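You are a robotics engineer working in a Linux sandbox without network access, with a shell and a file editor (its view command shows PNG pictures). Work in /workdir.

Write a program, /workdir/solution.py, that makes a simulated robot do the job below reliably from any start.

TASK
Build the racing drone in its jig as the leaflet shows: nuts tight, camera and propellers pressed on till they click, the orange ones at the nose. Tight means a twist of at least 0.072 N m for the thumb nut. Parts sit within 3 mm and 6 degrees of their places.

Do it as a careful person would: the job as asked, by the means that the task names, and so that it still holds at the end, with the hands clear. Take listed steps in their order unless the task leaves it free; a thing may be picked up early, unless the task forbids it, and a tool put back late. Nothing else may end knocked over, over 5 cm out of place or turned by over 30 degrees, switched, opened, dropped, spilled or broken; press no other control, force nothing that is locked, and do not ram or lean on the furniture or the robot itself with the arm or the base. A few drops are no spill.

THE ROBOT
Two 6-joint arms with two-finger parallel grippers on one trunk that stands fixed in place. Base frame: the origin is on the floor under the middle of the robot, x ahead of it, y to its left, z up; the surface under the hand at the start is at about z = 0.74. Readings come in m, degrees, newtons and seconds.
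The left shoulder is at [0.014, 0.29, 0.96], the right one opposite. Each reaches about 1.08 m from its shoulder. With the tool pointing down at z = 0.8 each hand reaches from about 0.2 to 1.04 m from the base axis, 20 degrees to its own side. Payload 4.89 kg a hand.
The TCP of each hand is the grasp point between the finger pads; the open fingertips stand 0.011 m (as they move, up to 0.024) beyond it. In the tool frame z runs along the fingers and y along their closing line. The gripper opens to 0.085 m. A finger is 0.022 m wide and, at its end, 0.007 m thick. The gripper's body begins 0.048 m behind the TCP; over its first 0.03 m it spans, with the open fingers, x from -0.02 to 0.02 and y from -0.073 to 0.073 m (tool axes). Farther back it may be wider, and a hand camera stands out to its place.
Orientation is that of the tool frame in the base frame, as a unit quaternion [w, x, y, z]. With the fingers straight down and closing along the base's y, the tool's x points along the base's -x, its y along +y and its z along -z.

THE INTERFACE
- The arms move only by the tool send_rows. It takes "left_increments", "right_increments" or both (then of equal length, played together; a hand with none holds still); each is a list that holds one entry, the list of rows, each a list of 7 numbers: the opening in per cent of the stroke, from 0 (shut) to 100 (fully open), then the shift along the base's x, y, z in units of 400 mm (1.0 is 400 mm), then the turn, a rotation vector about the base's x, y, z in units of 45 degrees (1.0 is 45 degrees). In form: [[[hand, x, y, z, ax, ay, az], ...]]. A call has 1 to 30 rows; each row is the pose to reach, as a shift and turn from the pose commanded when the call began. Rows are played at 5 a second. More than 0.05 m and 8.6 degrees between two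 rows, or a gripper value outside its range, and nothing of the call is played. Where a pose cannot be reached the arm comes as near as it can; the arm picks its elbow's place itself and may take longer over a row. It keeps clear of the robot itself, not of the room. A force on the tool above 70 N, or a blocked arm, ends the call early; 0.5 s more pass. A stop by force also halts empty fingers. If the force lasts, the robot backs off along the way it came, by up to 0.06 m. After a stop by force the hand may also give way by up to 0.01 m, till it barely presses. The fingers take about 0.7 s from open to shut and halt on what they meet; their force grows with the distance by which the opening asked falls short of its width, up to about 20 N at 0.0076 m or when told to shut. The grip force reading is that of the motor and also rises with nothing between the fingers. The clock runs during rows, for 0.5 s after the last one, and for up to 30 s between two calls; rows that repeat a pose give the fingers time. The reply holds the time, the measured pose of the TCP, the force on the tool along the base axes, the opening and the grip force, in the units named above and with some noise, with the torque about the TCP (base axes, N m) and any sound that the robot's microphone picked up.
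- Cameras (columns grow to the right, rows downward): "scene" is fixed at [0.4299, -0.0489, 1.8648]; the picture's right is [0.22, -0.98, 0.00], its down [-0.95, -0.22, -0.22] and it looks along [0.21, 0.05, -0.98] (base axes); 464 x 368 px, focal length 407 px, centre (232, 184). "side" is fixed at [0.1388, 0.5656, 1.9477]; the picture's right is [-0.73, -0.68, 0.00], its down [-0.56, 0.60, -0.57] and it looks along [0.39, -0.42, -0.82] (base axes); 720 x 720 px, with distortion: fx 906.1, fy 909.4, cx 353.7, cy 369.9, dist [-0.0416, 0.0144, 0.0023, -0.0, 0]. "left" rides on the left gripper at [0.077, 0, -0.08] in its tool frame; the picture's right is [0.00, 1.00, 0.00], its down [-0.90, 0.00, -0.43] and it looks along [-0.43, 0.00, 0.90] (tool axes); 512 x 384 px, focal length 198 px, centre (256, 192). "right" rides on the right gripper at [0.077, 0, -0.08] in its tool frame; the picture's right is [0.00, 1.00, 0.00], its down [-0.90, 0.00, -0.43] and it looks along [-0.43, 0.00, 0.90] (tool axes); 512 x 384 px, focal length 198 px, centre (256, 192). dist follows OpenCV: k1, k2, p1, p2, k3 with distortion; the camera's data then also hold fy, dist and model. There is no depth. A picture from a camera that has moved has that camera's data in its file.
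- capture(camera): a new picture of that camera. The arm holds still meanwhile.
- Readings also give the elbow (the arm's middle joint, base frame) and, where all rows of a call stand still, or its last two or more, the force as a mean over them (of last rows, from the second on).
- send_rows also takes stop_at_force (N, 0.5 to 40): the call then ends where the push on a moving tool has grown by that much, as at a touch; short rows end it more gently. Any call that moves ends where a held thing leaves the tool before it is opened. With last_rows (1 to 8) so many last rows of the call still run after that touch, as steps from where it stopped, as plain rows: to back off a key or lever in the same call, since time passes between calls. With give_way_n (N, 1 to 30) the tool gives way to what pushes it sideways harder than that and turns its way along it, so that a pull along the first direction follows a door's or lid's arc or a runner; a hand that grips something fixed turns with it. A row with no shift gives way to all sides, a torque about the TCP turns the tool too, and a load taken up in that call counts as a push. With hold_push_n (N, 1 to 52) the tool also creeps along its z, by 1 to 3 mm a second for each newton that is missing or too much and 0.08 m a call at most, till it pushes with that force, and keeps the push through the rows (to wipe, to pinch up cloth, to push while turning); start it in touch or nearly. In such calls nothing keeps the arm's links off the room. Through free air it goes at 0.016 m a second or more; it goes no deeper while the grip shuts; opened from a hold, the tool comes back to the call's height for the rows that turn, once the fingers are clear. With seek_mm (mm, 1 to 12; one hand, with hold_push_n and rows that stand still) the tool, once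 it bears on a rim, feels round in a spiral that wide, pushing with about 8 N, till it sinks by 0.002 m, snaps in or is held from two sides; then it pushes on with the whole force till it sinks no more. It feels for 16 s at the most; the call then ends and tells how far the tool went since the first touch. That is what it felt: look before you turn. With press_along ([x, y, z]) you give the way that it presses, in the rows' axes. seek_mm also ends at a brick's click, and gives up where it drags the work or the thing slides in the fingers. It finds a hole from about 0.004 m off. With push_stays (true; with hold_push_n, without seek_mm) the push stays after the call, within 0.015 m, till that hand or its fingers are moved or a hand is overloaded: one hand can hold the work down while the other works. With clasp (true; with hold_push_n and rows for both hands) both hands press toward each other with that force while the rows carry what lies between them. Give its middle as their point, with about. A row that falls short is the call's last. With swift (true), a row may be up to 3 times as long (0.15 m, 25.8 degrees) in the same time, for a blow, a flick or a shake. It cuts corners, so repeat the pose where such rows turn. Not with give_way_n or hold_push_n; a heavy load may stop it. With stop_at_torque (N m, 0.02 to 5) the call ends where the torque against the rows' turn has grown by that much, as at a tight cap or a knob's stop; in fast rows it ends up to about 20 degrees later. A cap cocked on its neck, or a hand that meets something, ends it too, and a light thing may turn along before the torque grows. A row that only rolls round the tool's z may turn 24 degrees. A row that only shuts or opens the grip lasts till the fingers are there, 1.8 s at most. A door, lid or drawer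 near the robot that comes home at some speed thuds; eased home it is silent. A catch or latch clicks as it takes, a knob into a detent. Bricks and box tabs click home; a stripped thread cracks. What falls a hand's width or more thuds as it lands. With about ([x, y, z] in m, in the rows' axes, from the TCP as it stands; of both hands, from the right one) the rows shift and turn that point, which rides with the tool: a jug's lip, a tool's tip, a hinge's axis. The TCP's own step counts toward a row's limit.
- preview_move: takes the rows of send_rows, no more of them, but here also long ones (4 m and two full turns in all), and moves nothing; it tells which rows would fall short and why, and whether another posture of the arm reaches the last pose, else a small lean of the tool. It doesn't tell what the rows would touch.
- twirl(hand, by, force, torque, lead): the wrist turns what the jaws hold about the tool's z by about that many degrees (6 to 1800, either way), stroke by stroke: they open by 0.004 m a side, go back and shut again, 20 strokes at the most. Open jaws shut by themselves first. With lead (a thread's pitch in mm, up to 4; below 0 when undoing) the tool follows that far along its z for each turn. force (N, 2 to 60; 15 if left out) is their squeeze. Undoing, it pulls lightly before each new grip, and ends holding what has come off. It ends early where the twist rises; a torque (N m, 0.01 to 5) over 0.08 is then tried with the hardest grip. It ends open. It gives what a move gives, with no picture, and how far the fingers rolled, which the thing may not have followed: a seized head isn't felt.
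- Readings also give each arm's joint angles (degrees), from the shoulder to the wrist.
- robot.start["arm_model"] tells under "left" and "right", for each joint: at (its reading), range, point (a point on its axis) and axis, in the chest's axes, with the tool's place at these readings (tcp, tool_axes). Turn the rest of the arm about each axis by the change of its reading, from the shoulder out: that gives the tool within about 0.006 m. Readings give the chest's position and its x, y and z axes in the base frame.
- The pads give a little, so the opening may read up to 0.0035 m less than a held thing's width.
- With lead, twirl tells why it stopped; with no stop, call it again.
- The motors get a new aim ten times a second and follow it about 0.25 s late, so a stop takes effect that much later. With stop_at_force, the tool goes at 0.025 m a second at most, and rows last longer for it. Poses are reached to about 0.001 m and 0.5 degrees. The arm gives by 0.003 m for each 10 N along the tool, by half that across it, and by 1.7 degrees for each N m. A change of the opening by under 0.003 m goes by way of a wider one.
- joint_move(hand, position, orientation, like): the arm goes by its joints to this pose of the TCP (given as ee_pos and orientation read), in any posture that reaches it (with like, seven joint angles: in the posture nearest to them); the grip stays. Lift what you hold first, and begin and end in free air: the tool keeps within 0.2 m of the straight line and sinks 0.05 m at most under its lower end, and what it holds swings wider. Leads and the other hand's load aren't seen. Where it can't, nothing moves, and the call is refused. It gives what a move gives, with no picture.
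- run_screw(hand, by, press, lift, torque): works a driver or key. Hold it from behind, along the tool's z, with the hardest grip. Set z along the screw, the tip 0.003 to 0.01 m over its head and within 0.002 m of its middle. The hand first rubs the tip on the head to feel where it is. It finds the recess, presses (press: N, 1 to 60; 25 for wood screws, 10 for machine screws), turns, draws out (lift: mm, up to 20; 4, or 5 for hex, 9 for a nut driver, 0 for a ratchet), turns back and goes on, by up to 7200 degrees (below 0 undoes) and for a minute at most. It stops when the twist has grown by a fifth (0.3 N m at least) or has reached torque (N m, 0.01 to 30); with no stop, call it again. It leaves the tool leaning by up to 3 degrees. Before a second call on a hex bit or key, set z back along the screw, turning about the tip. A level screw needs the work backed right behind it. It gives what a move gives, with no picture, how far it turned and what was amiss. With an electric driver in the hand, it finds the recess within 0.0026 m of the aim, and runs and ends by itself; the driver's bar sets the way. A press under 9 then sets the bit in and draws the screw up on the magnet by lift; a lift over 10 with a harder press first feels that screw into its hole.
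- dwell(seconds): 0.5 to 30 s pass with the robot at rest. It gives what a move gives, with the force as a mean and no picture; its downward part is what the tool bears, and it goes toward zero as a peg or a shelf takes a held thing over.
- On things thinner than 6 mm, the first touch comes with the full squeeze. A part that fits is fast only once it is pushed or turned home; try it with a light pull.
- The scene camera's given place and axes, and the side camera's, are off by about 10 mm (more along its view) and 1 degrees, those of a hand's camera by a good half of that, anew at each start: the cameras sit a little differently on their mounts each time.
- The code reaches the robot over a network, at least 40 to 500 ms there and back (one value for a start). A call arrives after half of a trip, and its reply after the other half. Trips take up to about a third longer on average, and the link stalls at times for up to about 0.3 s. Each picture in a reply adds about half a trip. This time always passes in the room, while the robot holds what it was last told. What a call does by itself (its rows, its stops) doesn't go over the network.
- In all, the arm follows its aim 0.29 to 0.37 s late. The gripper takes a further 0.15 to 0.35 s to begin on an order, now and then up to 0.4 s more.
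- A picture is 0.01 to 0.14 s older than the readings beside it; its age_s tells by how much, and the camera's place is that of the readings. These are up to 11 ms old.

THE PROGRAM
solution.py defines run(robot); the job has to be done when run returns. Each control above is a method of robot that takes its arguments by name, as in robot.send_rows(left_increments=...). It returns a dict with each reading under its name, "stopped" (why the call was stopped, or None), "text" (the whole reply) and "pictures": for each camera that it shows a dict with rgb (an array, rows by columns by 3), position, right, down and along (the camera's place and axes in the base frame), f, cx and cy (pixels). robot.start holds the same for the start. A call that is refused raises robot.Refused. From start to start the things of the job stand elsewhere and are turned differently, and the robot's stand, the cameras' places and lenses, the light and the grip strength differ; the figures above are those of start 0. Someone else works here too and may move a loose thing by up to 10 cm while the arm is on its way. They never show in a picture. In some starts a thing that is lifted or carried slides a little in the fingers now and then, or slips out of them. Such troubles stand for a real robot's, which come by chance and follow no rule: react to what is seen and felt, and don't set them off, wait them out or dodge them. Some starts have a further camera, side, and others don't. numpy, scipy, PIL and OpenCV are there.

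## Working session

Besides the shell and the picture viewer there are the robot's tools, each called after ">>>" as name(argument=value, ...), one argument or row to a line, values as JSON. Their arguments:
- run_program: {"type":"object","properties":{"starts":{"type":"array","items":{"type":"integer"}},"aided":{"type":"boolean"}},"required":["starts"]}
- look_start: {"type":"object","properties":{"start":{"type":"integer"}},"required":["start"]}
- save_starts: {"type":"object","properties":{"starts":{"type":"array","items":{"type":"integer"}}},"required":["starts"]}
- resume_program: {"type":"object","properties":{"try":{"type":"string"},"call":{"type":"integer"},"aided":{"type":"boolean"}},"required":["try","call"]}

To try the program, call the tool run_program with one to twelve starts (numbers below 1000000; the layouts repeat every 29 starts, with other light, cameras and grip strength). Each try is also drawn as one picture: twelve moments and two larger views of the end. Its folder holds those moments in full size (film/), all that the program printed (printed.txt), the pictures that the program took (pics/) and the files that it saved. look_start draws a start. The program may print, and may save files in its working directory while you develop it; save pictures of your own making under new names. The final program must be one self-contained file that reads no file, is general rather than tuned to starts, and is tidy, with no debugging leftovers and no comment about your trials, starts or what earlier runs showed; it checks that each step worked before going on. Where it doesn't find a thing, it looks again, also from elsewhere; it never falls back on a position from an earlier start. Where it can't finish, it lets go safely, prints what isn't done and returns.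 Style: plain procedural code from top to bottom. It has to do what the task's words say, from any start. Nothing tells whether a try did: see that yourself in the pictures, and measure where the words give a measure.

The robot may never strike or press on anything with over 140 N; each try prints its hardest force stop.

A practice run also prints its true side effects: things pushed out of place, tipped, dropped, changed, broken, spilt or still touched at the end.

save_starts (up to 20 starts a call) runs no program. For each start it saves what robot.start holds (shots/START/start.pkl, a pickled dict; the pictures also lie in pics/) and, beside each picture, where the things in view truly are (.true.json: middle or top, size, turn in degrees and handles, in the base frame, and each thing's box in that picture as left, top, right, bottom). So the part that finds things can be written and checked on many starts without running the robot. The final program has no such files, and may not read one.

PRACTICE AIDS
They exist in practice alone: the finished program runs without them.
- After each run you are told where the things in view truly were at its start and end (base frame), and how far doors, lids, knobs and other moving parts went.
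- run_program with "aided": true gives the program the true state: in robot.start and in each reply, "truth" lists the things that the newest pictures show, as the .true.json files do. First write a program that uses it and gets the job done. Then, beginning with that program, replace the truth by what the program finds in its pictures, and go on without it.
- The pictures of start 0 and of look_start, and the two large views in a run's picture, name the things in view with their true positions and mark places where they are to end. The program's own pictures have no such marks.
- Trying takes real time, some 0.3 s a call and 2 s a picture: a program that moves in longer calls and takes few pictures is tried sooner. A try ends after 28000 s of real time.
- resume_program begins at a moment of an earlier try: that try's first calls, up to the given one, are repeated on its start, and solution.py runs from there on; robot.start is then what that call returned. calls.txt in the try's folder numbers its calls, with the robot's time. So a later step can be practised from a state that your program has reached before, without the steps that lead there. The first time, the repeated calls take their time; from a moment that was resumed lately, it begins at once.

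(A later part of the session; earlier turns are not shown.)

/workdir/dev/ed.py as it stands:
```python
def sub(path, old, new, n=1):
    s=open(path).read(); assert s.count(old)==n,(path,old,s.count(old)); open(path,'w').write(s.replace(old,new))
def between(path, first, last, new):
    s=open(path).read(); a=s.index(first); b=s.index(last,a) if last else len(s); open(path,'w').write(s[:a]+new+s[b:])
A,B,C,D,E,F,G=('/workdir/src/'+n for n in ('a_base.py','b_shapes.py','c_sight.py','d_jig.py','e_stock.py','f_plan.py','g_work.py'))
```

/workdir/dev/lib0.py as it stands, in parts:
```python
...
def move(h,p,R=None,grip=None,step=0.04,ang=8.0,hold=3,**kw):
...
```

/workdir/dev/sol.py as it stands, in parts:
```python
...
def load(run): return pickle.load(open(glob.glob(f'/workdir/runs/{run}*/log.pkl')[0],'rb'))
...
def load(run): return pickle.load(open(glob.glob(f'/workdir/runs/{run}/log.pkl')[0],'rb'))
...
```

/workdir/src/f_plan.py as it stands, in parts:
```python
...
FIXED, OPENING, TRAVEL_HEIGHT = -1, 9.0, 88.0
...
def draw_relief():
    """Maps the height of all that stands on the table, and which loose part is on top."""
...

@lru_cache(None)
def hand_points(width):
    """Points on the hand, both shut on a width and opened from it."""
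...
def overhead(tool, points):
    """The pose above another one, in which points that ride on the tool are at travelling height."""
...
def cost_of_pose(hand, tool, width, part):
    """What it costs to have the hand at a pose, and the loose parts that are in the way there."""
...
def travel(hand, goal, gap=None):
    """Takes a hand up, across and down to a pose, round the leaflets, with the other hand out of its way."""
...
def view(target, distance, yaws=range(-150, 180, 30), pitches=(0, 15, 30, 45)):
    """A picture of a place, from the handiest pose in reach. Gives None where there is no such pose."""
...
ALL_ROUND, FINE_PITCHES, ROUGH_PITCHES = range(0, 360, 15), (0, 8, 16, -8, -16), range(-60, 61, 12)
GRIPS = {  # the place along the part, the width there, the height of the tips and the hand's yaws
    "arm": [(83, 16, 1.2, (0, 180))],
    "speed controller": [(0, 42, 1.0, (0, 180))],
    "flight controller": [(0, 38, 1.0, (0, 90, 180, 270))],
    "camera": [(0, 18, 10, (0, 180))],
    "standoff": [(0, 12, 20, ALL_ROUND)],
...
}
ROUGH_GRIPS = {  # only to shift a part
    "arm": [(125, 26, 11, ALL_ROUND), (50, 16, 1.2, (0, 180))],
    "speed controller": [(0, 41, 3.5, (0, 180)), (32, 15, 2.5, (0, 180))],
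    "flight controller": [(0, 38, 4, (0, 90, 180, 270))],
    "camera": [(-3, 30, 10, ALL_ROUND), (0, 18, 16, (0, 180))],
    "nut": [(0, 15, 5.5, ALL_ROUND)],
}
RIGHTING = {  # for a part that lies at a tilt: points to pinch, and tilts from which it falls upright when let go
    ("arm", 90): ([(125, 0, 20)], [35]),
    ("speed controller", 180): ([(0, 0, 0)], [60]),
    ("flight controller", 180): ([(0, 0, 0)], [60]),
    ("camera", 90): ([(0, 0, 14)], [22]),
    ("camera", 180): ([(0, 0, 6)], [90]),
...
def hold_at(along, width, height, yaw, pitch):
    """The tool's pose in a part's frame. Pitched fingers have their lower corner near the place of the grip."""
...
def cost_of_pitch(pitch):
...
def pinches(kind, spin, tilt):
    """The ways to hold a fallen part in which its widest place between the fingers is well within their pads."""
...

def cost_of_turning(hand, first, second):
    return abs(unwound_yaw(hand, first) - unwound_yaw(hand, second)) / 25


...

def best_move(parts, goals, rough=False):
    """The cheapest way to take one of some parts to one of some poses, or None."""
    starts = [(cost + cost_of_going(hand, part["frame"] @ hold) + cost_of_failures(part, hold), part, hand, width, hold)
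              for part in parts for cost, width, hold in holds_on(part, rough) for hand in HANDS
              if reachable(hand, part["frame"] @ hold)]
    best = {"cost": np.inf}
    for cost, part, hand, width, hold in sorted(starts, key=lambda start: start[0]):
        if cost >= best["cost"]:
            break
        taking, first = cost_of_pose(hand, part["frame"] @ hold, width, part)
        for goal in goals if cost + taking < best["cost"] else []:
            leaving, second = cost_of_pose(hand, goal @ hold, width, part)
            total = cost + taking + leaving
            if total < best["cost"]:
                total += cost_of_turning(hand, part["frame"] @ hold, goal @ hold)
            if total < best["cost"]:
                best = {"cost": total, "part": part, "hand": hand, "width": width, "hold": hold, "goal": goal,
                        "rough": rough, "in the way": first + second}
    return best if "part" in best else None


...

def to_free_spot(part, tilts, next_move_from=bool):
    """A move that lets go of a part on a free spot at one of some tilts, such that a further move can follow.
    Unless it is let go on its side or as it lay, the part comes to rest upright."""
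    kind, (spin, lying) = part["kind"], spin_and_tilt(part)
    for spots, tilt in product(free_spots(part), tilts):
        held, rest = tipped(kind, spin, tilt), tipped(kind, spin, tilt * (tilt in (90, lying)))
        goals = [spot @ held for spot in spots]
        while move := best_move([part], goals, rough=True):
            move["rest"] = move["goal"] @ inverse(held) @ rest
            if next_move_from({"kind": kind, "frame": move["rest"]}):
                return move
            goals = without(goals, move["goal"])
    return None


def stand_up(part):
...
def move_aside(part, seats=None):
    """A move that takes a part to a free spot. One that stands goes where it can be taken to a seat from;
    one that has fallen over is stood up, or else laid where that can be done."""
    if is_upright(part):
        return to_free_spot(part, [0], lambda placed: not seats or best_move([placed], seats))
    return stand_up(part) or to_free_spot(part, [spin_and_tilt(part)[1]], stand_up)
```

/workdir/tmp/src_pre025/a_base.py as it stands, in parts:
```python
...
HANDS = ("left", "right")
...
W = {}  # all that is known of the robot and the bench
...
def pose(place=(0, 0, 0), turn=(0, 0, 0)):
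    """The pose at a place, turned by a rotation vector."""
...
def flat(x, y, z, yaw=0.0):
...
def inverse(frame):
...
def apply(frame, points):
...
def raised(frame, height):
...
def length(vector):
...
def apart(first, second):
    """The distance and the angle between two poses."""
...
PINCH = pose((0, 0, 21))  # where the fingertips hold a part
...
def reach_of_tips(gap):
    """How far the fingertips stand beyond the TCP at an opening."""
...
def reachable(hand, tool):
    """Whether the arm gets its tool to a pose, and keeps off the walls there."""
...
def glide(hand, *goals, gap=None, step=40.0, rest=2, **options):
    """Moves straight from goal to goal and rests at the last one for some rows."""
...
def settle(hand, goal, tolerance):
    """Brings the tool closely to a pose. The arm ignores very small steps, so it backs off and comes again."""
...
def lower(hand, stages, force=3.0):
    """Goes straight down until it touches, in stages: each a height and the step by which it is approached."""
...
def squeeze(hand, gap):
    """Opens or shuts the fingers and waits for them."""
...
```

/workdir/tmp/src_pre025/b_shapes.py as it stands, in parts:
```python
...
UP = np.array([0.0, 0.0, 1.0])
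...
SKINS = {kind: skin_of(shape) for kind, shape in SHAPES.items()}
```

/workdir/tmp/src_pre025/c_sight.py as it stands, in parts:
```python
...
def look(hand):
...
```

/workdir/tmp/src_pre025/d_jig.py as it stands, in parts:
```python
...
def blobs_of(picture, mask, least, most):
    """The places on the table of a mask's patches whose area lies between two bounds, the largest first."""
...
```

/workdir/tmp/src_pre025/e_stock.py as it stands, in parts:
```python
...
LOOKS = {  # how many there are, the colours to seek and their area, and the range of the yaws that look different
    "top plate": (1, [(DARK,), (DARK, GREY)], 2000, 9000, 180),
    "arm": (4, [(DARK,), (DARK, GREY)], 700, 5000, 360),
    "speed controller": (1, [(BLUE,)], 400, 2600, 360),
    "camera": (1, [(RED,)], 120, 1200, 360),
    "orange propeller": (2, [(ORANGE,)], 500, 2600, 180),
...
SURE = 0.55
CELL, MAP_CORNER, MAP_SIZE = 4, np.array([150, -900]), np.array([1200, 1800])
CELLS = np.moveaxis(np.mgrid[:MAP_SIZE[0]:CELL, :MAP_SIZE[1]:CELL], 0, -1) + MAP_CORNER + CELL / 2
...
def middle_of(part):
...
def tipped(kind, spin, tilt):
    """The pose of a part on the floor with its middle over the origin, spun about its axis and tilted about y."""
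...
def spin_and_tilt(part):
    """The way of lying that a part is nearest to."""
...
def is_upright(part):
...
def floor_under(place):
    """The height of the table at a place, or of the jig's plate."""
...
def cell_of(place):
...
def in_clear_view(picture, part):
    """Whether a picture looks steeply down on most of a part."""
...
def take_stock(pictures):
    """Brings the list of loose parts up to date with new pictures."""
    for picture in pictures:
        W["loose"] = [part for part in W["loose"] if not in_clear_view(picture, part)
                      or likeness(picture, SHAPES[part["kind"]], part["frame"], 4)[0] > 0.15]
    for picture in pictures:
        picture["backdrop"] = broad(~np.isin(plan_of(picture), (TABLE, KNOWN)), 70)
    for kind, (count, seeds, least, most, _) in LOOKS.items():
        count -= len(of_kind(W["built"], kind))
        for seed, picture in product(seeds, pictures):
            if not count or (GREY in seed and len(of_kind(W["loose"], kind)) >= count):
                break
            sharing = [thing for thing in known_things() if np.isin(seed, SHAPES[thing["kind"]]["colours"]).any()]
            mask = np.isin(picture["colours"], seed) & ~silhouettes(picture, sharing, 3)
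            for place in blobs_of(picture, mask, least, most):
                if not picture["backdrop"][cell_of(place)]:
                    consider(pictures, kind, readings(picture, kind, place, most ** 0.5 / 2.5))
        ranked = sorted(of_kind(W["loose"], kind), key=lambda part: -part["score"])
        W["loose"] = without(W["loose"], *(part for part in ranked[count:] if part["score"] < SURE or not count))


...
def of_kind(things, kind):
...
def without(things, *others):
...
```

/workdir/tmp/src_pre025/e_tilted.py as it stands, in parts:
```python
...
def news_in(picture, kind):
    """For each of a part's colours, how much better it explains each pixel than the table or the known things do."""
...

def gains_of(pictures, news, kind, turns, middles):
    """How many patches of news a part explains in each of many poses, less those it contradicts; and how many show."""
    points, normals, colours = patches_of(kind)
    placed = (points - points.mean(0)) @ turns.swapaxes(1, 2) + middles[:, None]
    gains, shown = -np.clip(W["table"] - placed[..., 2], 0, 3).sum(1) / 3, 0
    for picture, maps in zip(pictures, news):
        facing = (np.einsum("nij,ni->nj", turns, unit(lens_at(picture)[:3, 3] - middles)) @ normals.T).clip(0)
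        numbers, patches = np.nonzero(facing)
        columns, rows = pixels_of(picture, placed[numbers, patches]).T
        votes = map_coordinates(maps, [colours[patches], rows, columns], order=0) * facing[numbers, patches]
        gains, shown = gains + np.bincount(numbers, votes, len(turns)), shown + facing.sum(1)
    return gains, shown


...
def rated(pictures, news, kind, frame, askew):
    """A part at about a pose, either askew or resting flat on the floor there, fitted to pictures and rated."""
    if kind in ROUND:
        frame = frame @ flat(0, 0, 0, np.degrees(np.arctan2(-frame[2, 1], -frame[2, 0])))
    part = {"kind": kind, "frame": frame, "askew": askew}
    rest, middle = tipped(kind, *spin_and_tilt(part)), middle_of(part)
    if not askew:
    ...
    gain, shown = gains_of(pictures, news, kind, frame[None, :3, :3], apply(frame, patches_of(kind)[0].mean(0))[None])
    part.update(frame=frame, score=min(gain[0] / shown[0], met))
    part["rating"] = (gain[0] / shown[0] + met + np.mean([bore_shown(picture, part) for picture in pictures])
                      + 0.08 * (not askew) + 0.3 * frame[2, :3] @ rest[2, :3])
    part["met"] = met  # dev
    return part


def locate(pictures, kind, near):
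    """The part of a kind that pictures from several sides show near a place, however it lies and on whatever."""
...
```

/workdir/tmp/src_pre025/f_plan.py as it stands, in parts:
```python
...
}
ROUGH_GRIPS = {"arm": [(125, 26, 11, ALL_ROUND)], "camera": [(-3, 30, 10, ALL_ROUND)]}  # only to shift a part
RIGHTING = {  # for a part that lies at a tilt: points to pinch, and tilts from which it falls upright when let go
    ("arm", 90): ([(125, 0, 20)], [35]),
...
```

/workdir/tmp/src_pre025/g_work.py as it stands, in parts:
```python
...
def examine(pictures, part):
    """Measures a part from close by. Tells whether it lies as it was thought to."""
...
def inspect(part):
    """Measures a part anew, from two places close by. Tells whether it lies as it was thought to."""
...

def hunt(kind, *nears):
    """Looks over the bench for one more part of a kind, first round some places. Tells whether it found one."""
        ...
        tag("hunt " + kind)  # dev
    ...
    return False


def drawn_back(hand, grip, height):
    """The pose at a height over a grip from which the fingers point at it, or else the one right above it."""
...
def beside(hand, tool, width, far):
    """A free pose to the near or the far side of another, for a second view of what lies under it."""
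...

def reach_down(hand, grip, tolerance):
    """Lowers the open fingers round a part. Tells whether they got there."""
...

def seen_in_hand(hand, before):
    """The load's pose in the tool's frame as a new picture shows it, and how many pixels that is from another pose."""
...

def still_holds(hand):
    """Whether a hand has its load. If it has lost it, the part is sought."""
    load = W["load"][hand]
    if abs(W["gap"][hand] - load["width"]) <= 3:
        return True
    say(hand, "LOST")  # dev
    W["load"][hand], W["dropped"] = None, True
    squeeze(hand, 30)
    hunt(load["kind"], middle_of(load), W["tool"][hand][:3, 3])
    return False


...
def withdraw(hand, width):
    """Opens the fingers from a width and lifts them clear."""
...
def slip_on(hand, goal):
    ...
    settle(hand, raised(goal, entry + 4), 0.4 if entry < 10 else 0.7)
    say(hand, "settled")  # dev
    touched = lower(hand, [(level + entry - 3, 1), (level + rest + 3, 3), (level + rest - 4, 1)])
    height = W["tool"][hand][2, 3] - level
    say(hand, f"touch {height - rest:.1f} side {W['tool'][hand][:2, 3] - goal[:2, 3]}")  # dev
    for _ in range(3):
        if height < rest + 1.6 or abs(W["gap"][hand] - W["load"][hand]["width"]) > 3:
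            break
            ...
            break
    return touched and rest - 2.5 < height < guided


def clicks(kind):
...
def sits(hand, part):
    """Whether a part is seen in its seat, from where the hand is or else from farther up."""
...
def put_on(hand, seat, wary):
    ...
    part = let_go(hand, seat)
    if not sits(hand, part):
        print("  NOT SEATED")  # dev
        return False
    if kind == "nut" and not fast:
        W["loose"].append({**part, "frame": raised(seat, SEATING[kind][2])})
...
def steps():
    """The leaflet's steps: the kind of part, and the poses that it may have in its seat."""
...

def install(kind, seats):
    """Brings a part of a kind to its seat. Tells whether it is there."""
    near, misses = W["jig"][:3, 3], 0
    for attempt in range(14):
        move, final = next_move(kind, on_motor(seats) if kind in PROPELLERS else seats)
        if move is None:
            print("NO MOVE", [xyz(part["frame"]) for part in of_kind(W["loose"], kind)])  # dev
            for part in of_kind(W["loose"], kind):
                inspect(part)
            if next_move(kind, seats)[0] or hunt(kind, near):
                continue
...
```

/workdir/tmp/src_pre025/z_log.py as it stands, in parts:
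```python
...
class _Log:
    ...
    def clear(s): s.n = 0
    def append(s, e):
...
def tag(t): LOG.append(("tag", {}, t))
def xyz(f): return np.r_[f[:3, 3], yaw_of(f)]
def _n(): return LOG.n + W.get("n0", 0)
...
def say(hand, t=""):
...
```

```bash
cd /workdir; cat > dev/t44.py <<'EOF'
import sys,re; sys.path.insert(0,'/workdir/dev')
from sol import *
cases=pickle.load(open('tmp/falls.pkl','rb')); res={**pickle.load(open('tmp/found_0.pkl','rb')),**pickle.load(open('tmp/found_5.pkl','rb'))}
sel=[int(a) for a in sys.argv[2:]]
for i,c in enumerate(cases):
    if i not in res or res[i]['score']<0.24 or i%2!=int(sys.argv[1])%2 and not sel or sel and i not in sel: continue
    W.clear(); W.update(c['W']); W['dropped']=True
    if W['bench'].shape[0]<1000: W['bench']=np.kron(W['bench'],np.ones((4,4))).astype(np.float32)
    part=dict(res[i]); onjig=floor_under(middle_of(part))>W['table']; a=part['askew']; part['askew']=a or onjig
    if not part['askew'] and is_upright(part): continue
    W['loose']=W['loose']+[part]; kind=c['kind']; draw_relief()
    seats=[s for k,s in steps() if k==kind][len(of_kind(W['built'],kind))%len([s for k,s in steps() if k==kind])]
    t=time.time(); m=move_aside(part,seats)
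    pts=apply(raised(part['frame'],4),SKINS[kind]); cells=np.rint(pts[:,:2]-MAP_CORNER).astype(int)
    under=((W['heights'][cells[:,0],cells[:,1]]>pts[:,2]-W['table'])&(W['owners'][cells[:,0],cells[:,1]]==FIXED)).mean()
    g=None if m is None else part['frame']@m['hold']
    print(i,kind[:8],'A' if a else 'F','jig' if onjig else '',np.rint(middle_of(part)-W['jig'][:3,3]).astype(int),spin_and_tilt(part),'tilt %.0f'%np.degrees(np.arccos(part['frame'][2,2].clip(-1,1))),'under %.2f'%under,'NONE' if m is None else (m['hand'],round(m['cost']),m['width'],'up' if m['rest'][2,2]>.9 else 'shift','lean %.0f roll %.0f'%(np.degrees(np.arccos(-g[2,2])),np.degrees(np.arcsin(g[2,1]))),len(m['in the way'])),'%.0fs'%(time.time()-t),flush=True)
EOF
(python3 dev/t44.py 0 > tmp/o0.txt 2>&1 &  python3 dev/t44.py 1 > tmp/o1.txt 2>&1; wait); cat tmp/o0.txt tmp/o1.txt | sort -n
```

```text
1 speed co F jig [-25  76  12] (0, 0) tilt 0 under 0.00 NONE 1s
3 speed co F jig [-10  73  12] (0, 0) tilt 0 under 0.00 NONE 2s
5 standoff F jig [-92 -45  14] (0, 90) tilt 90 under 0.00 ('right', 53, 12, 'up', 'lean 36 roll -0', 0) 2s
6 standoff F jig [-45 -77  22] (0, 0) tilt 0 under 0.00 ('left', 26, 12, 'up', 'lean 12 roll 0', 0) 3s
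7 standoff A jig [ 75 -26  20] (0, 90) tilt 123 under 0.00 ('right', 86, 12, 'up', 'lean 16 roll 1', 0) 2s
9 top plat A  [ -28 -113   23] (0, 0) tilt 26 under 0.00 ('right', 12, 36, 'up', 'lean 26 roll 7', 0) 0s
10 speed co A  [-124   16    9] (0, 0) tilt 10 under 0.00 ('left', 13, 42, 'up', 'lean 10 roll 10', 0) 1s
11 flight c F jig [ 28 101  12] (0, 0) tilt 0 under 0.00 ('left', 1, 38, 'up', 'lean 0 roll 0', 0) 1s
12 camera A jig [13 36 41] (0, 0) tilt 33 under 0.00 NONE 7s
13 standoff F jig [-44 -64  14] (0, 90) tilt 90 under 0.02 NONE 16s
14 standoff F  [-136 -141    6] (0, 90) tilt 90 under 0.00 ('right', 53, 12, 'up', 'lean 36 roll -0', 0) 3s
15 standoff F  [  80 -116    6] (0, 90) tilt 90 under 0.00 ('right', 29, 29, 'shift', 'lean 0 roll 0', 0) 13s
17 top plat A jig [ -14 -106   16] (0, 0) tilt 6 under 0.00 ('right', 4, 36, 'up', 'lean 6 roll 1', 0) 0s
18 arm A jig [-49 -45  28] (0, 0) tilt 8 under 0.02 ('right', 27, 26, 'up', 'lean 8 roll 6', 0) 2s
19 arm A  [-17 125  20] (0, 0) tilt 4 under 0.00 ('left', 4, 16, 'up', 'lean 4 roll 0', 0) 1s
20 speed co A jig [-54  38  28] (0, 0) tilt 10 under 0.00 ('left', 44, 41, 'up', 'lean 15 roll 10', 0) 0s
22 camera F jig [42 78 17] (-90, 90) tilt 90 under 0.01 NONE 3s
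23 speed co A jig [ 4 92 13] (0, 0) tilt 2 under 0.00 ('left', 15, 42, 'up', 'lean 2 roll 2', 0) 0s
25 camera F  [ 40 225   9] (90, 90) tilt 90 under 0.00 ('left', 25, 27, 'up', 'lean 12 roll 0', 0) 0s
26 standoff A jig [-9 41 33] (0, 90) tilt 107 under 0.00 ('right', 61, 12, 'up', 'lean 19 roll 0', 0) 3s
30 top plat A  [ -36 -127    8] (0, 0) tilt 8 under 0.00 ('right', 11, 36, 'up', 'lean 8 roll 7', 0) 0s
31 arm F jig [ 4 86 25] (0, 0) tilt 0 under 0.00 ('left', 2, 16, 'up', 'lean 0 roll 0', 0) 1s
33 speed co A  [ 41 118  13] (0, 0) tilt 17 under 0.00 ('left', 23, 42, 'up', 'lean 17 roll 14', 0) 0s
35 camera A jig [16 38 40] (-90, 90) tilt 92 under 0.00 NONE 4s
36 nut A jig [ 46 -43  39] (0, 90) tilt 120 under 0.02 ('right', 53, 15, 'shift', 'lean 6 roll -0', 0) 14s
38 teal pro A jig [ 35 -96  19] (0, 0) tilt 30 under 0.00 ('right', 5, 14, 'up', 'lean 30 roll 4', 0) 1s
39 teal pro F  [  88 -155    8] (0, 180) tilt 180 under 0.00 ('right', 90, 15, 'up', 'lean 60 roll 0', 0) 1s
40 orange p A jig [-94 -38  21] (0, 180) tilt 160 under 0.00 ('right', 28, 15, 'shift', 'lean 11 roll -9', 0) 2s
41 orange p F  [ -26 -156    8] (0, 180) tilt 180 under 0.00 ('right', 13, 15, 'shift', 'lean 0 roll 0', 0) 3s
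43 flight c F  [-12 138   5] (0, 180) tilt 180 under 0.00 NONE 158s
44 camera F  [-123  115    9] (-90, 90) tilt 90 under 0.00 ('left', 69, 27, 'up', 'lean 48 roll 0', 0) 1s
45 standoff A jig [-64  23  37] (0, 0) tilt 0 under 0.00 ('left', 2, 12, 'up', 'lean 0 roll 0', 0) 2s
46 standoff F jig [-85   5  14] (0, 90) tilt 90 under 0.00 ('left', 5, 29, 'shift', 'lean 0 roll 0', 0) 16s
47 standoff F  [ -29 -163    6] (0, 90) tilt 90 under 0.00 ('right', 51, 12, 'up', 'lean 36 roll -0', 0) 2s
48 standoff F  [ 100 -119    6] (0, 90) tilt 90 under 0.00 ('right', 73, 29, 'shift', 'lean 12 roll 0', 0) 14s
49 top plat A  [-110 -232    7] (0, 0) tilt 5 under 0.00 ('right', 9, 36, 'up', 'lean 5 roll 5', 0) 0s
51 flight c F  [-40 139   5] (0, 180) tilt 180 under 0.00 NONE 136s
52 camera F  [131 146   9] (-90, 90) tilt 90 under 0.00 ('left', 18, 27, 'up', 'lean 12 roll 0', 0) 0s
53 standoff A jig [-2 34 32] (0, 90) tilt 81 under 0.00 NONE 12s
56 standoff F jig [  52 -105   22] (0, 0) tilt 0 under 0.00 ('right', 4, 12, 'up', 'lean 0 roll 0', 0) 2s
57 top plat F jig [ -14 -103   12] (0, 0) tilt 0 under 0.00 ('right', 21, 40, 'up', 'lean 0 roll 0', 0) 1s
58 speed co F jig [ 0 82 12] (0, 0) tilt 0 under 0.00 ('left', 64, 15, 'up', 'lean 24 roll 0', 0) 1s
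59 flight c A jig [37 93 19] (0, 0) tilt 13 under 0.00 ('left', 21, 38, 'up', 'lean 13 roll -9', 0) 1s
60 camera F  [-19 141   9] (-90, 90) tilt 90 under 0.00 ('left', 25, 27, 'up', 'lean 12 roll 0', 0) 1s
61 standoff A  [  38 -228   10] (0, 90) tilt 76 under 0.00 ('right', 230, 12, 'up', 'lean 34 roll 5', 1) 2s
63 standoff F  [  36 -131    6] (0, 90) tilt 90 under 0.00 ('right', 81, 12, 'up', 'lean 48 roll 0', 0) 3s
64 standoff A jig [46  6 31] (0, 90) tilt 85 under 0.00 ('right', 82, 12, 'up', 'lean 53 roll -1', 0) 3s
65 top plat A jig [  -2 -100   14] (0, 0) tilt 2 under 0.00 ('right', 3, 36, 'up', 'lean 2 roll 0', 0) 0s
```

View /workdir/tmp/p5.png

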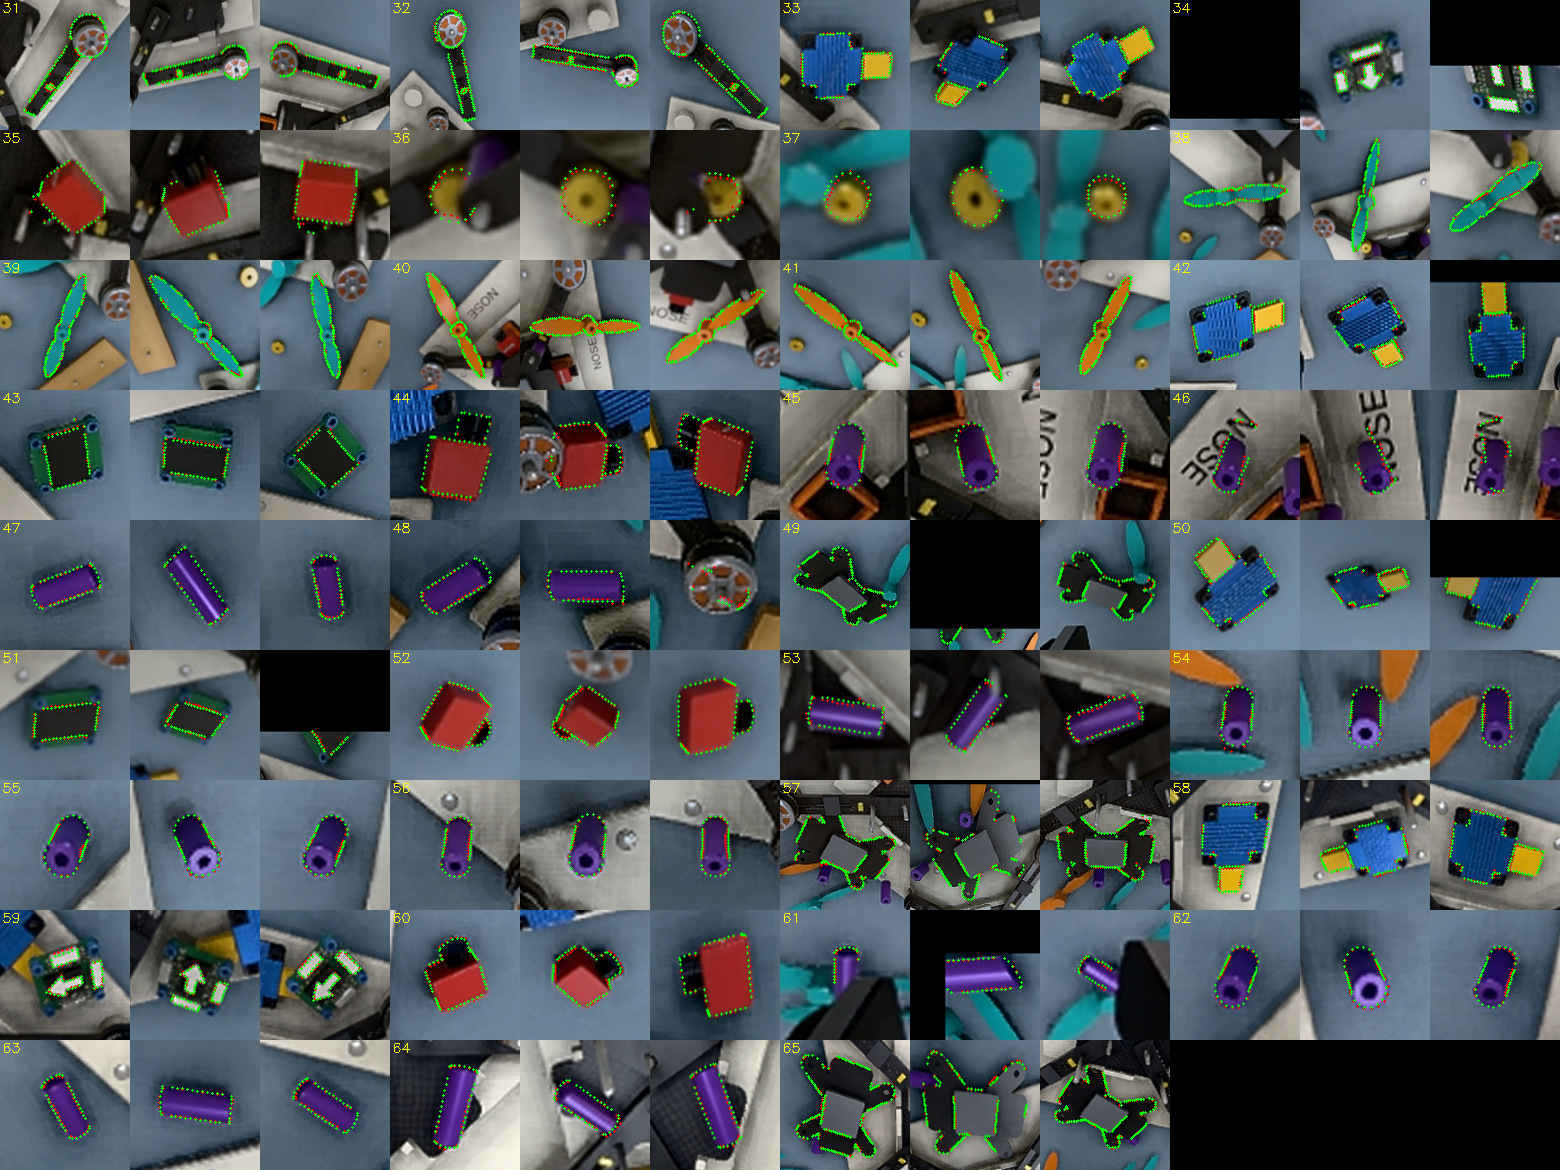

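```bash
cd /workdir; cat > dev/t45.py <<'EOF'
import sys,re; sys.path.insert(0,'/workdir/dev')
from sol import *
cases=pickle.load(open('tmp/falls.pkl','rb')); c=cases[43]
W.update(c['W']); W['dropped']=True
if W['bench'].shape[0]<1000: W['bench']=np.kron(W['bench'],np.ones((4,4))).astype(np.float32)
draw_relief()
for kind in ('flight controller','speed controller','teal propeller'):
    rest,held=tipped(kind,0,180),tipped(kind,0,60)
    for cost,width,hold in pinches(kind,0,180):
        a,b=rest@hold,held@hold
        if b[2,2]<-0.4: print(kind,round(cost),width,a[2,:3],b[2,:3],apply(a,hand_points(width))[:,2].min().round(1),apply(b,hand_points(width))[:,2].min().round(1))
EOF
python3 dev/t45.py
```

```text
flight controller 84 38 [ 0.87  0.   -0.5 ] [-0.87  0.   -0.5 ] 1.2 -18.6
flight controller 72 38 [-0.87  0.   -0.5 ] [ 0.87 -0.   -0.5 ] -20.1 2.7
speed controller 84 42 [ 0.87  0.   -0.5 ] [-0.87  0.   -0.5 ] 1.2 -0.8
speed controller 114 42 [ 0.87  0.   -0.5 ] [-0.87  0.   -0.5 ] 4.0 -2.2
speed controller 72 42 [-0.87  0.   -0.5 ] [ 0.87 -0.   -0.5 ] -20.4 20.7
speed controller 102 42 [-0.87  0.   -0.5 ] [ 0.87 -0.   -0.5 ] -17.6 19.3
teal propeller 84 15 [ 0.87  0.   -0.5 ] [-0.87  0.   -0.5 ] 1.2 22.6
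teal propeller 114 15 [ 0.87  0.   -0.5 ] [-0.87  0.   -0.5 ] 4.0 21.2
teal propeller 72 15 [-0.87  0.   -0.5 ] [ 0.87 -0.   -0.5 ] -19.3 43.1
teal propeller 102 15 [-0.87  0.   -0.5 ] [ 0.87 -0.   -0.5 ] -16.5 41.7
```

```bash
cd /workdir; cat > tmp/e2.py <<'EOF'
import sys; sys.path.insert(0,'/workdir/dev')
from ed import *
between(F,'ROUGH_GRIPS = {','RIGHTING = {','''ROUGH_GRIPS = {"arm": [(125, 26, 11, ALL_ROUND)], "camera": [(-3, 30, 10, ALL_ROUND)]}  # only to shift a part
''')
sub(F,'controller", 180): ([(0, 0, 0)], [60]),','controller", 180): ([(0, 0, 0)], [70]),',2)
between(F,'''@lru_cache(None)
def pinches''','def cost_of_turning','''def pinches(kind, rest, places, yaws, pitches, widest):
    """Of the ways to pinch a resting part, those in which its widest place between the fingers is well within
    their pads. A place is a cost and a point for the tips."""
    ways = []
    for (cost, x, y, height), yaw, pitch in product(places, yaws, pitches):
        tips = inverse(rest) @ flat(x, y, 0) @ hold_at(0, 14, height, yaw, pitch) @ pose((0, 0, reach_of_tips(14)))
        x, y, z = apply(inverse(tips), SKINS[kind]).T
        inner, outer = (y[(np.abs(x) < 11.3 - margin) & (z < -margin)] for margin in (3, 0))
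        if len(inner) and 6 < np.ptp(outer) < min(np.ptp(inner) + 2, widest):
            width, middle = round(np.ptp(outer)), (outer.min() + outer.max()) / 2
            ways.append((cost + cost_of_pitch(pitch), width, tips @ pose((0, middle, -reach_of_tips(width)))))
    return ways


@lru_cache(None)
def holds_on(kind, spin, tilt, manner):
    """The ways to hold a part as it lies: a cost, the width and the tool's pose in the part's frame.
    Fine holds serve to seat it, rough ones to shift it and cramped ones to get it out of a tight place."""
    rest, rough = tipped(kind, spin, tilt), manner == "rough"
    if manner == "cramped":
        skin = apply(rest, SKINS[kind])
        cells = 7 * np.unique(np.rint((skin - (0, 0, 3)) / 7), axis=0) + (0, 0, 1.2)
        places = np.c_[length((cells - skin.mean(0))[:, :2]) + 2 * cells[:, 2], cells]
        return pinches(kind, rest, places, range(0, 360, 30), (0, 24, -24), 70)
    if tilt:
        places = [(0, *apply(rest, point)[:2], 1.2) for point in RIGHTING[kind, tilt][0] * rough]
        return pinches(kind, rest, places, range(0, 360, 90), ROUGH_PITCHES, max(31, GRIPS[kind][0][1] + 1))
    pitches = ROUGH_PITCHES if rough else (0,) if kind == "nut" else FINE_PITCHES
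    return [(cost_of_pitch(pitch) + 15 * number * rough, width, hold_at(along, width, height, yaw, pitch))
            for number, (along, width, height, yaws) in enumerate(GRIPS[kind] + ROUGH_GRIPS.get(kind, []) * rough)
            for yaw in yaws for pitch in pitches]


''')
sub(F,'def best_move(parts, goals, rough=False):','def best_move(parts, goals, manner="fine"):')
sub(F,'''              for part in parts for cost, width, hold in holds_on(part, rough) for hand in HANDS
              if reachable(hand, part["frame"] @ hold)]''','''              for part in parts if manner != "fine" or not part.get("awkward")
              for cost, width, hold in holds_on(part["kind"], *spin_and_tilt(part), manner)
              for hand in HANDS if reachable(hand, part["frame"] @ hold)]''')
sub(F,'''"rough": rough, "in the way"''','''"rough": manner != "fine", "in the way"''')
sub(F,'def to_free_spot(part, tilts, next_move_from=bool):','def to_free_spot(part, tilts, next_move_from=bool, manner="rough"):')
sub(F,'best_move([part], goals, rough=True)','best_move([part], goals, manner)')
between(F,'''    if is_upright(part):
        return to_free_spot(part, [0], lambda''',None,'''    lying = spin_and_tilt(part)[1]
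    next_move_from = stand_up if lying else lambda placed: not seats or best_move([placed], seats)
    return ((lying and stand_up(part)) or to_free_spot(part, [lying], next_move_from)
            or to_free_spot(part, [lying], next_move_from, "cramped"))
''')
EOF
python3 tmp/e2.py; sed -i "s/part\['askew'\]=a or onjig/part['awkward']=a or onjig/; s/if not part\['askew'\] and/if not part['awkward'] and/" dev/t44.py
(timeout 280 python3 dev/t44.py 0 1 12 20 22 26 43 58 64 > tmp/o0.txt 2>&1 &  timeout 280 python3 dev/t44.py 1 3 13 35 53 51 36 > tmp/o1.txt 2>&1; wait); cat tmp/o0.txt tmp/o1.txt | sort -n
```

```text
1 speed co F jig [-25  76  12] (0, 0) tilt 0 under 0.00 ('left', 13, 62, 'up', 'lean 0 roll 0', 0) 3s
3 speed co F jig [-10  73  12] (0, 0) tilt 0 under 0.00 ('left', 27, 62, 'up', 'lean 0 roll 0', 0) 4s
12 camera A jig [13 36 41] (0, 0) tilt 33 under 0.00 ('left', 82, 27, 'up', 'lean 10 roll -4', 0) 14s
13 standoff F jig [-44 -64  14] (0, 90) tilt 90 under 0.02 NONE 17s
20 speed co A jig [-54  38  28] (0, 0) tilt 10 under 0.00 ('left', 7, 62, 'up', 'lean 10 roll 0', 0) 2s
22 camera F jig [42 78 17] (-90, 90) tilt 90 under 0.01 ('left', 30, 30, 'shift', 'lean 0 roll -0', 0) 7s
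26 standoff A jig [-9 41 33] (0, 90) tilt 107 under 0.00 ('right', 61, 12, 'up', 'lean 19 roll 0', 0) 2s
35 camera A jig [16 38 40] (-90, 90) tilt 92 under 0.00 ('left', 23, 30, 'shift', 'lean 4 roll 0', 0) 8s
36 nut A jig [ 46 -43  39] (0, 90) tilt 120 under 0.02 ('right', 53, 15, 'shift', 'lean 6 roll -0', 0) 7s
43 flight c F  [-12 138   5] (0, 180) tilt 180 under 0.00 ('left', 8, 38, 'shift', 'lean 0 roll 0', 0) 9s
51 flight c F  [-40 139   5] (0, 180) tilt 180 under 0.00 ('right', 102, 38, 'up', 'lean 60 roll 0', 0) 1s
53 standoff A jig [-2 34 32] (0, 90) tilt 81 under 0.00 NONE 14s
58 speed co F jig [ 0 82 12] (0, 0) tilt 0 under 0.00 ('right', 10, 62, 'up', 'lean 0 roll 0', 0) 2s
64 standoff A jig [46  6 31] (0, 90) tilt 85 under 0.00 ('right', 82, 12, 'up', 'lean 53 roll -1', 0) 2s
```

```bash
cd /workdir; cat > tmp/e3.py <<'EOF'
import sys; sys.path.insert(0,'/workdir/dev')
from ed import *
T='/workdir/src/e_tilted.py'
sub(F,'''        cells = 7 * np.unique(np.rint((skin - (0, 0, 3)) / 7), axis=0) + (0, 0, 1.2)
''','''        step = np.clip(np.ptp(skin, axis=0).max() / 9, 3, 8)
        cells = step * np.unique(np.rint((skin - (0, 0, 3)).clip((-99, -99, 0)) / step), axis=0) + (0, 0, 1.2)
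''')
sub(T,'''    part = {"kind": kind, "frame": frame, "askew": askew}
''','''    part = {"kind": kind, "frame": frame}
''')
sub(T,'''    part.update(frame=frame, score=min(gain[0] / shown[0], met))
''','''    part.update(frame=frame, score=min(gain[0] / shown[0], met), awkward=askew or floor_under(middle) > W["table"])
''')
sub(T,'''    part["met"] = met  # dev
''','''    part["met"], part["askew"] = met, askew  # dev
''')
sub(T,'''def gains_of(''','''def strays_in(picture, kind):
    """The places of patches in a part's main colour that nothing known explains, the largest first."""
    _, seeds, least, most, _ = LOOKS[kind]
    places = blobs_of(picture, news_in(picture, kind)[seeds[0][0]] > 0.6, least / 4, 2 * most)
    return [place for place in places
            if not picture["backdrop"][cell_of(place)] and not W["bench"][::CELL, ::CELL][cell_of(place)]]


def gains_of(''')
sub(E,'''        W["loose"] = [part for part in W["loose"] if not in_clear_view(picture, part)
''','''        W["loose"] = [part for part in W["loose"] if part.get("awkward") or not in_clear_view(picture, part)
''')
between(G,'def hunt(','def drawn_back','''def track_down(kind, place, guess=None):
    """Seeks a part that may lie anyhow near a place, from three sides, and lists it instead of a guess.
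    Tells whether it found one."""
    tag("track " + kind)  # dev
    views = [view(np.append(place[:2], W["table"] + 20), 220, range(yaw - 45, yaw + 46, 15), (15, 30))
             for yaw in (0, 120, -120)]
    pictures, listed = list(filter(None, views)), W["loose"]
    W["loose"] = without(listed, guess)
    part = locate(pictures, kind, place) if len(pictures) > 1 else {"score": 0}
    if len(pictures) > 1: print("  track", _n(), kind, len(pictures), place - W["jig"][:3, 3], "->", middle_of(part) - W["jig"][:3, 3], spin_and_tilt(part), "tilt", round(np.degrees(np.arccos(part["frame"][2, 2].clip(-1, 1)))), "score %.2f met %.2f" % (part["score"], part["met"]), part["askew"], part["awkward"])  # dev
    if part["score"] > 0.27:
        W["loose"].append({**(guess or {}), **part})
    elif guess and not guess.get("awkward"):
        W["loose"] = listed
    return part["score"] > 0.27


def hunt(kind, *nears):
    """Looks over the bench for one more part of a kind, first round some places. Tells whether it found one."""
    places, listed, tried = CELLS[::45, ::55][W["bare"][::45, ::55]], list(W["loose"]), []
    for place in [*nears, *places[length(places - nears[0][:2]).argsort()]]:
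        tag("hunt " + kind)  # dev
        if not (picture := view(np.append(place[:2], W["table"]), 280)):
            continue
        take_stock([picture])
        found = without(of_kind(W["loose"], kind), *listed)
        print("  hunt", _n(), kind, place, [(xyz(part["frame"]), spin_and_tilt(part), part["score"]) for part in found])  # dev
        for part in found if W["dropped"] else []:
            track_down(kind, middle_of(part), part)
        if found:
            return True
        for spot in strays_in(picture, kind)[:2] + [place] * (place is nears[0] and W["dropped"]):
            if all(length((spot - other)[:2]) > 25 for other in tried):
                tried.append(spot)
                if track_down(kind, spot):
                    return True
    return False


''')
between(G,'def reach_down','def seen_in_hand','''def reach_down(hand, grip, tolerance, wary=False):
    """Lowers the open fingers round a part, if wary by feel all the way. Tells whether they got there."""
    above = pose(16 * (UP - grip[2, 1] * grip[:3, 1])) @ grip
    if not wary:
        glide(hand, above, rest=0)
    touched = glide(hand, *[above] * wary, grip, step=4, stop_at_force=4)["stopped"]
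    return not (touched and W["tool"][hand][2, 3] > grip[2, 3] + 1.5) and settle(hand, grip, tolerance)


def approach(move, attempt):
    """Looks at a part from two places on the way to its grip. Tells whether it lies as it was thought to."""
    part, hand, width, hold = move["part"], move["hand"], move["width"], move["hold"]
    if not is_upright(part) and not inspect(part):
        return False
    above = overhead(drawn_back(hand, part["frame"] @ hold, 50), hand_points(width))
    travel(hand, beside(hand, above, width, attempt % 3 == 2), width + OPENING)
    tag("A " + part["kind"])  # dev
    pictures = [look(hand)]
    take_stock(pictures)
    if not examine(pictures, part):
        return False
    travel(hand, drawn_back(hand, part["frame"] @ hold, 26))
    tag("B " + part["kind"])  # dev
    pictures.append(look(hand))
    return examine(pictures, part)


def pick_up(move, attempt):
    """Grips a part and lifts it. Tells whether the hand holds it."""
    part, hand, width, hold = move["part"], move["hand"], move["width"], move["hold"]
    awkward = bool(part.get("awkward"))
    if awkward:
        travel(hand, overhead(raised(part["frame"] @ hold, 30), hand_points(width)), width + OPENING)
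    elif not approach(move, attempt):
        return False
    draw_relief()
    grip = part["frame"] @ hold
    if cost_of_pose(hand, grip, width, part)[0] > 100:
        print("  no room")  # dev
        return False
    if reach_down(hand, grip, 0.9, awkward):
        squeeze(hand, 0)
        say(hand, "shut")  # dev
        if (0.55 * width if move["rough"] else width - 3) < W["gap"][hand] < width + 3 + 2 * awkward:
            slip = (inverse(grip) @ W["tool"][hand])[:3, 3]
            load = {**part, "hold": hold @ pose(slip * (1, 0, 1)), "width": W["gap"][hand]}
            W["load"][hand], W["loose"] = load, without(W["loose"], part)
            load["seen"] = seen_in_hand(hand, inverse(load["hold"]))[0]
            return lift_off(hand, awkward)
    say(hand, "grip failed")  # dev
    part.setdefault("failures", []).append(hold)
    withdraw(hand, width)
    track_down(part["kind"], middle_of(part), part)
    return False


def lift_off(hand, wary):
    """Lifts the load from where it lay. If wary, it lets go of one that has caught on something."""
    if not wary:
        glide(hand, raised(W["aim"][hand], 10), step=5, rest=0)
    elif glide(hand, raised(W["aim"][hand], 40), step=5, stop_at_force=6)["stopped"] and has_load(hand):
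        say(hand, "CAUGHT")  # dev
    return still_holds(hand)


''')
sub(G,'''def still_holds(hand):
    """Whether a hand has its load. If it has lost it, the part is sought."""
    load = W["load"][hand]
    if abs(W["gap"][hand] - load["width"]) <= 3:
        return True
    say(hand, "LOST")  # dev
    W["load"][hand], W["dropped"] = None, True
    squeeze(hand, 30)
    hunt(load["kind"], middle_of(load), W["tool"][hand][:3, 3])
    return False
''','''def has_load(hand):
    return abs(W["gap"][hand] - W["load"][hand]["width"]) <= 3


def still_holds(hand):
    """Whether a hand has its load. If it has lost it, the part is sought."""
    if has_load(hand):
        return True
    say(hand, "LOST")  # dev
    load, W["load"][hand], W["dropped"] = W["load"][hand], None, True
    squeeze(hand, 30)
    hunt(load["kind"], apply(W["tool"][hand], PINCH[:3, 3]), middle_of(load))
    return False
''')
sub(G,'''    say(hand, "settled")  # dev
    touched = lower(''','''    say(hand, "settled")  # dev
    if not has_load(hand):
        return False
    touched = lower(''')
sub(G,'''        if height < rest + 1.6 or abs(W["gap"][hand] - W["load"][hand]["width"]) > 3:''','''        if height < rest + 1.6 or not has_load(hand):''')
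sub(G,'''    return touched and rest - 2.5 < height < guided
''','''    return touched and has_load(hand) and rest - 2.5 < height < guided
''')
sub(G,'''    if not sits(hand, part):
        print("  NOT SEATED")  # dev
        return False
''','''    if not sits(hand, part) and not (clicks(kind) and fast):
        print("  NOT SEATED")  # dev
        W["dropped"] = True
        hunt(kind, middle_of(part))
        return False
''')
sub(G,'''def install(kind, seats):
    """Brings a part of a kind to its seat. Tells whether it is there."""
    near, misses = W["jig"][:3, 3], 0
    for attempt in range(14):
''','''def has_landed(kind, seats):
    """Whether a part that was let go of early has found its seat by itself. It then counts as built."""
    for part, seat in product(of_kind(W["loose"], kind), seats):
        seated = {"kind": kind, "frame": seat, "score": SURE}
        if length(middle_of(part) - middle_of(seated)) < 2.5 and apart(part["frame"], seat)[1] < 9:
            print("  LANDED")  # dev
            W["loose"] = without(W["loose"], part)
            W["built"].append(seated)
            return True
    return False


def install(kind, seats):
    """Brings a part of a kind to its seat. Tells whether it is there."""
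    near, misses = W["jig"][:3, 3], 0
    for attempt in range(18):
        if not clicks(kind) and has_landed(kind, seats):
            return True
''')
sub(G,'''            for part in of_kind(W["loose"], kind):
                inspect(part)
''','''            for part in of_kind(W["loose"], kind):
                track_down(kind, middle_of(part), part)
''')
EOF
python3 tmp/e3.py; (timeout 280 python3 dev/t44.py 0 1 12 22 > tmp/o0.txt 2>&1 &  timeout 280 python3 dev/t44.py 1 13 35 53 > tmp/o1.txt 2>&1; wait); cat tmp/o0.txt tmp/o1.txt | sort -n; grep -n CHECKPOINT runs/023_start150/out.txt | tail -2;  grep -n CHECKPOINT runs/023_start157/out.txt | tail -2; python3 dev/calls.py 023_start150 310-316;  python3 dev/calls.py 023_start157 389-397
```

```text
1 speed co F jig [-25  76  12] (0, 0) tilt 0 under 0.00 ('left', 13, 62, 'up', 'lean 0 roll 0', 0) 3s
12 camera A jig [13 36 41] (0, 0) tilt 33 under 0.00 ('left', 75, 27, 'up', 'lean 33 roll -4', 0) 25s
13 standoff F jig [-44 -64  14] (0, 90) tilt 90 under 0.02 NONE 32s
22 camera F jig [42 78 17] (-90, 90) tilt 90 under 0.01 ('left', 28, 30, 'shift', 'lean 0 roll -0', 0) 18s
35 camera A jig [16 38 40] (-90, 90) tilt 92 under 0.00 ('left', 21, 30, 'shift', 'lean 4 roll 0', 0) 11s
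53 standoff A jig [-2 34 32] (0, 90) tilt 81 under 0.00 ('left', 56, 12, 'shift', 'lean 10 roll 2', 0) 11s
117:CHECKPOINT 246 built 10 cpu 35
153:CHECKPOINT 302 built 11 cpu 52
149:CHECKPOINT 333 built 10 cpu 47
162:CHECKPOINT 352 built 11 cpu 49
310 send_rows r 4 [ 0.  0.  0.  0.  0.  0. -0.] {} t 539.9 pos [ 411.3 -388.7  767.4] F [0.3, -1.0, 0.4] gap 0.036 None
   tag load top plate
311 capture
312 send_rows r 2 [ 0.  0.  0. 10.  0.  0.  0.] {} t 541.2 pos [ 411.2 -388.2  776.8] F [0.1, 0.0, -0.2] gap 0.036 None
313 send_rows r 16 [  0.   206.36 358.45  71.58   0.     0.    20.75] {} t 544.4 pos [580.1 -93.1 856. ] F [0.1, -0.1, 0.2] gap 0.0 stopped in row 13 (right hand): the held thing left the tool; the commanded pose is now the measured one
314 send_rows r 4 [30.  0.  0.  0.  0.  0.  0.] {} t 546.5 pos [579.6 -93.7 855.2] F [0.6, 0.4, 0.4] gap 0.0296 None
   tag hunt top plate
315 send_rows r 11 [  85.   -148.1  -295.14   78.4     0.23    0.      3.44] {} t 549.6 pos [ 431.3 -389.4  933.8] F [0.1, -0.7, 0.2] gap 0.0852 None
316 capture
   tag hunt top plate
389 send_rows r 4 [ 0.  0.  0. -5.  0.  0. -0.] {} t 717.5 pos [616.8 -28.6 841.8] F [0.3, 0.2, -0.8] gap 0.04 None
390 send_rows r 4 [ 0.    0.06 -1.36  0.91 -0.    0.    0.01] {} t 719.1 pos [617.3 -30.1 843.7] F [0.3, -0.9, -0.1] gap 0.04 None
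391 send_rows r 4 [ 0.   -0.29 -0.31 -0.42 -0.    0.   -0.1 ] {} t 720.7 pos [616.9 -32.  842.9] F [0.0, 0.0, -0.8] gap 0.04 None
392 send_rows r 4 [ 0.   -0.01  1.02  0.14 -0.06  0.06 -0.1 ] {} t 722.3 pos [617.  -31.1 843.7] F [0.7, -0.3, -0.6] gap 0.04 None
393 send_rows r 4 [ 0.   -0.08  0.39 -0.42 -0.11 -0.    0.12] {} t 723.7 pos [617.  -31.3 844.7] F [-0.1, 0.0, -0.1] gap 0.0 stopped in row 4 (right hand): the force on the tool passed its limit at 70 N (the readings are from after the stop); the commanded pose is now the measured one
394 send_rows r 19 [  0.    0.    0.  -21.6   0.   -0.   -0. ] {'stop_at_force': 3.0} t 726.7 pos [616.8 -31.2 835. ] F [-0.7, 0.1, 1.4] gap 0.0 stopped in row 11 (right hand): the force on the tool changed by as much as was asked; the commanded pose now lies on the row's line, as far along as the tool got
395 send_rows r 4 [30.  0.  0.  0.  0. -0.  0.] {} t 728.9 pos [616.8 -31.2 835. ] F [-0.5, -0.4, 0.0] gap 0.0301 None
   tag hunt top plate
396 send_rows r 9 [  85.   -133.53 -167.23   99.4     0.32    0.      0.49] {} t 731.7 pos [ 481.5 -198.8  934.8] F [-0.9, 0.1, -0.9] gap 0.085 None
397 capture
   tag hunt top plate
```

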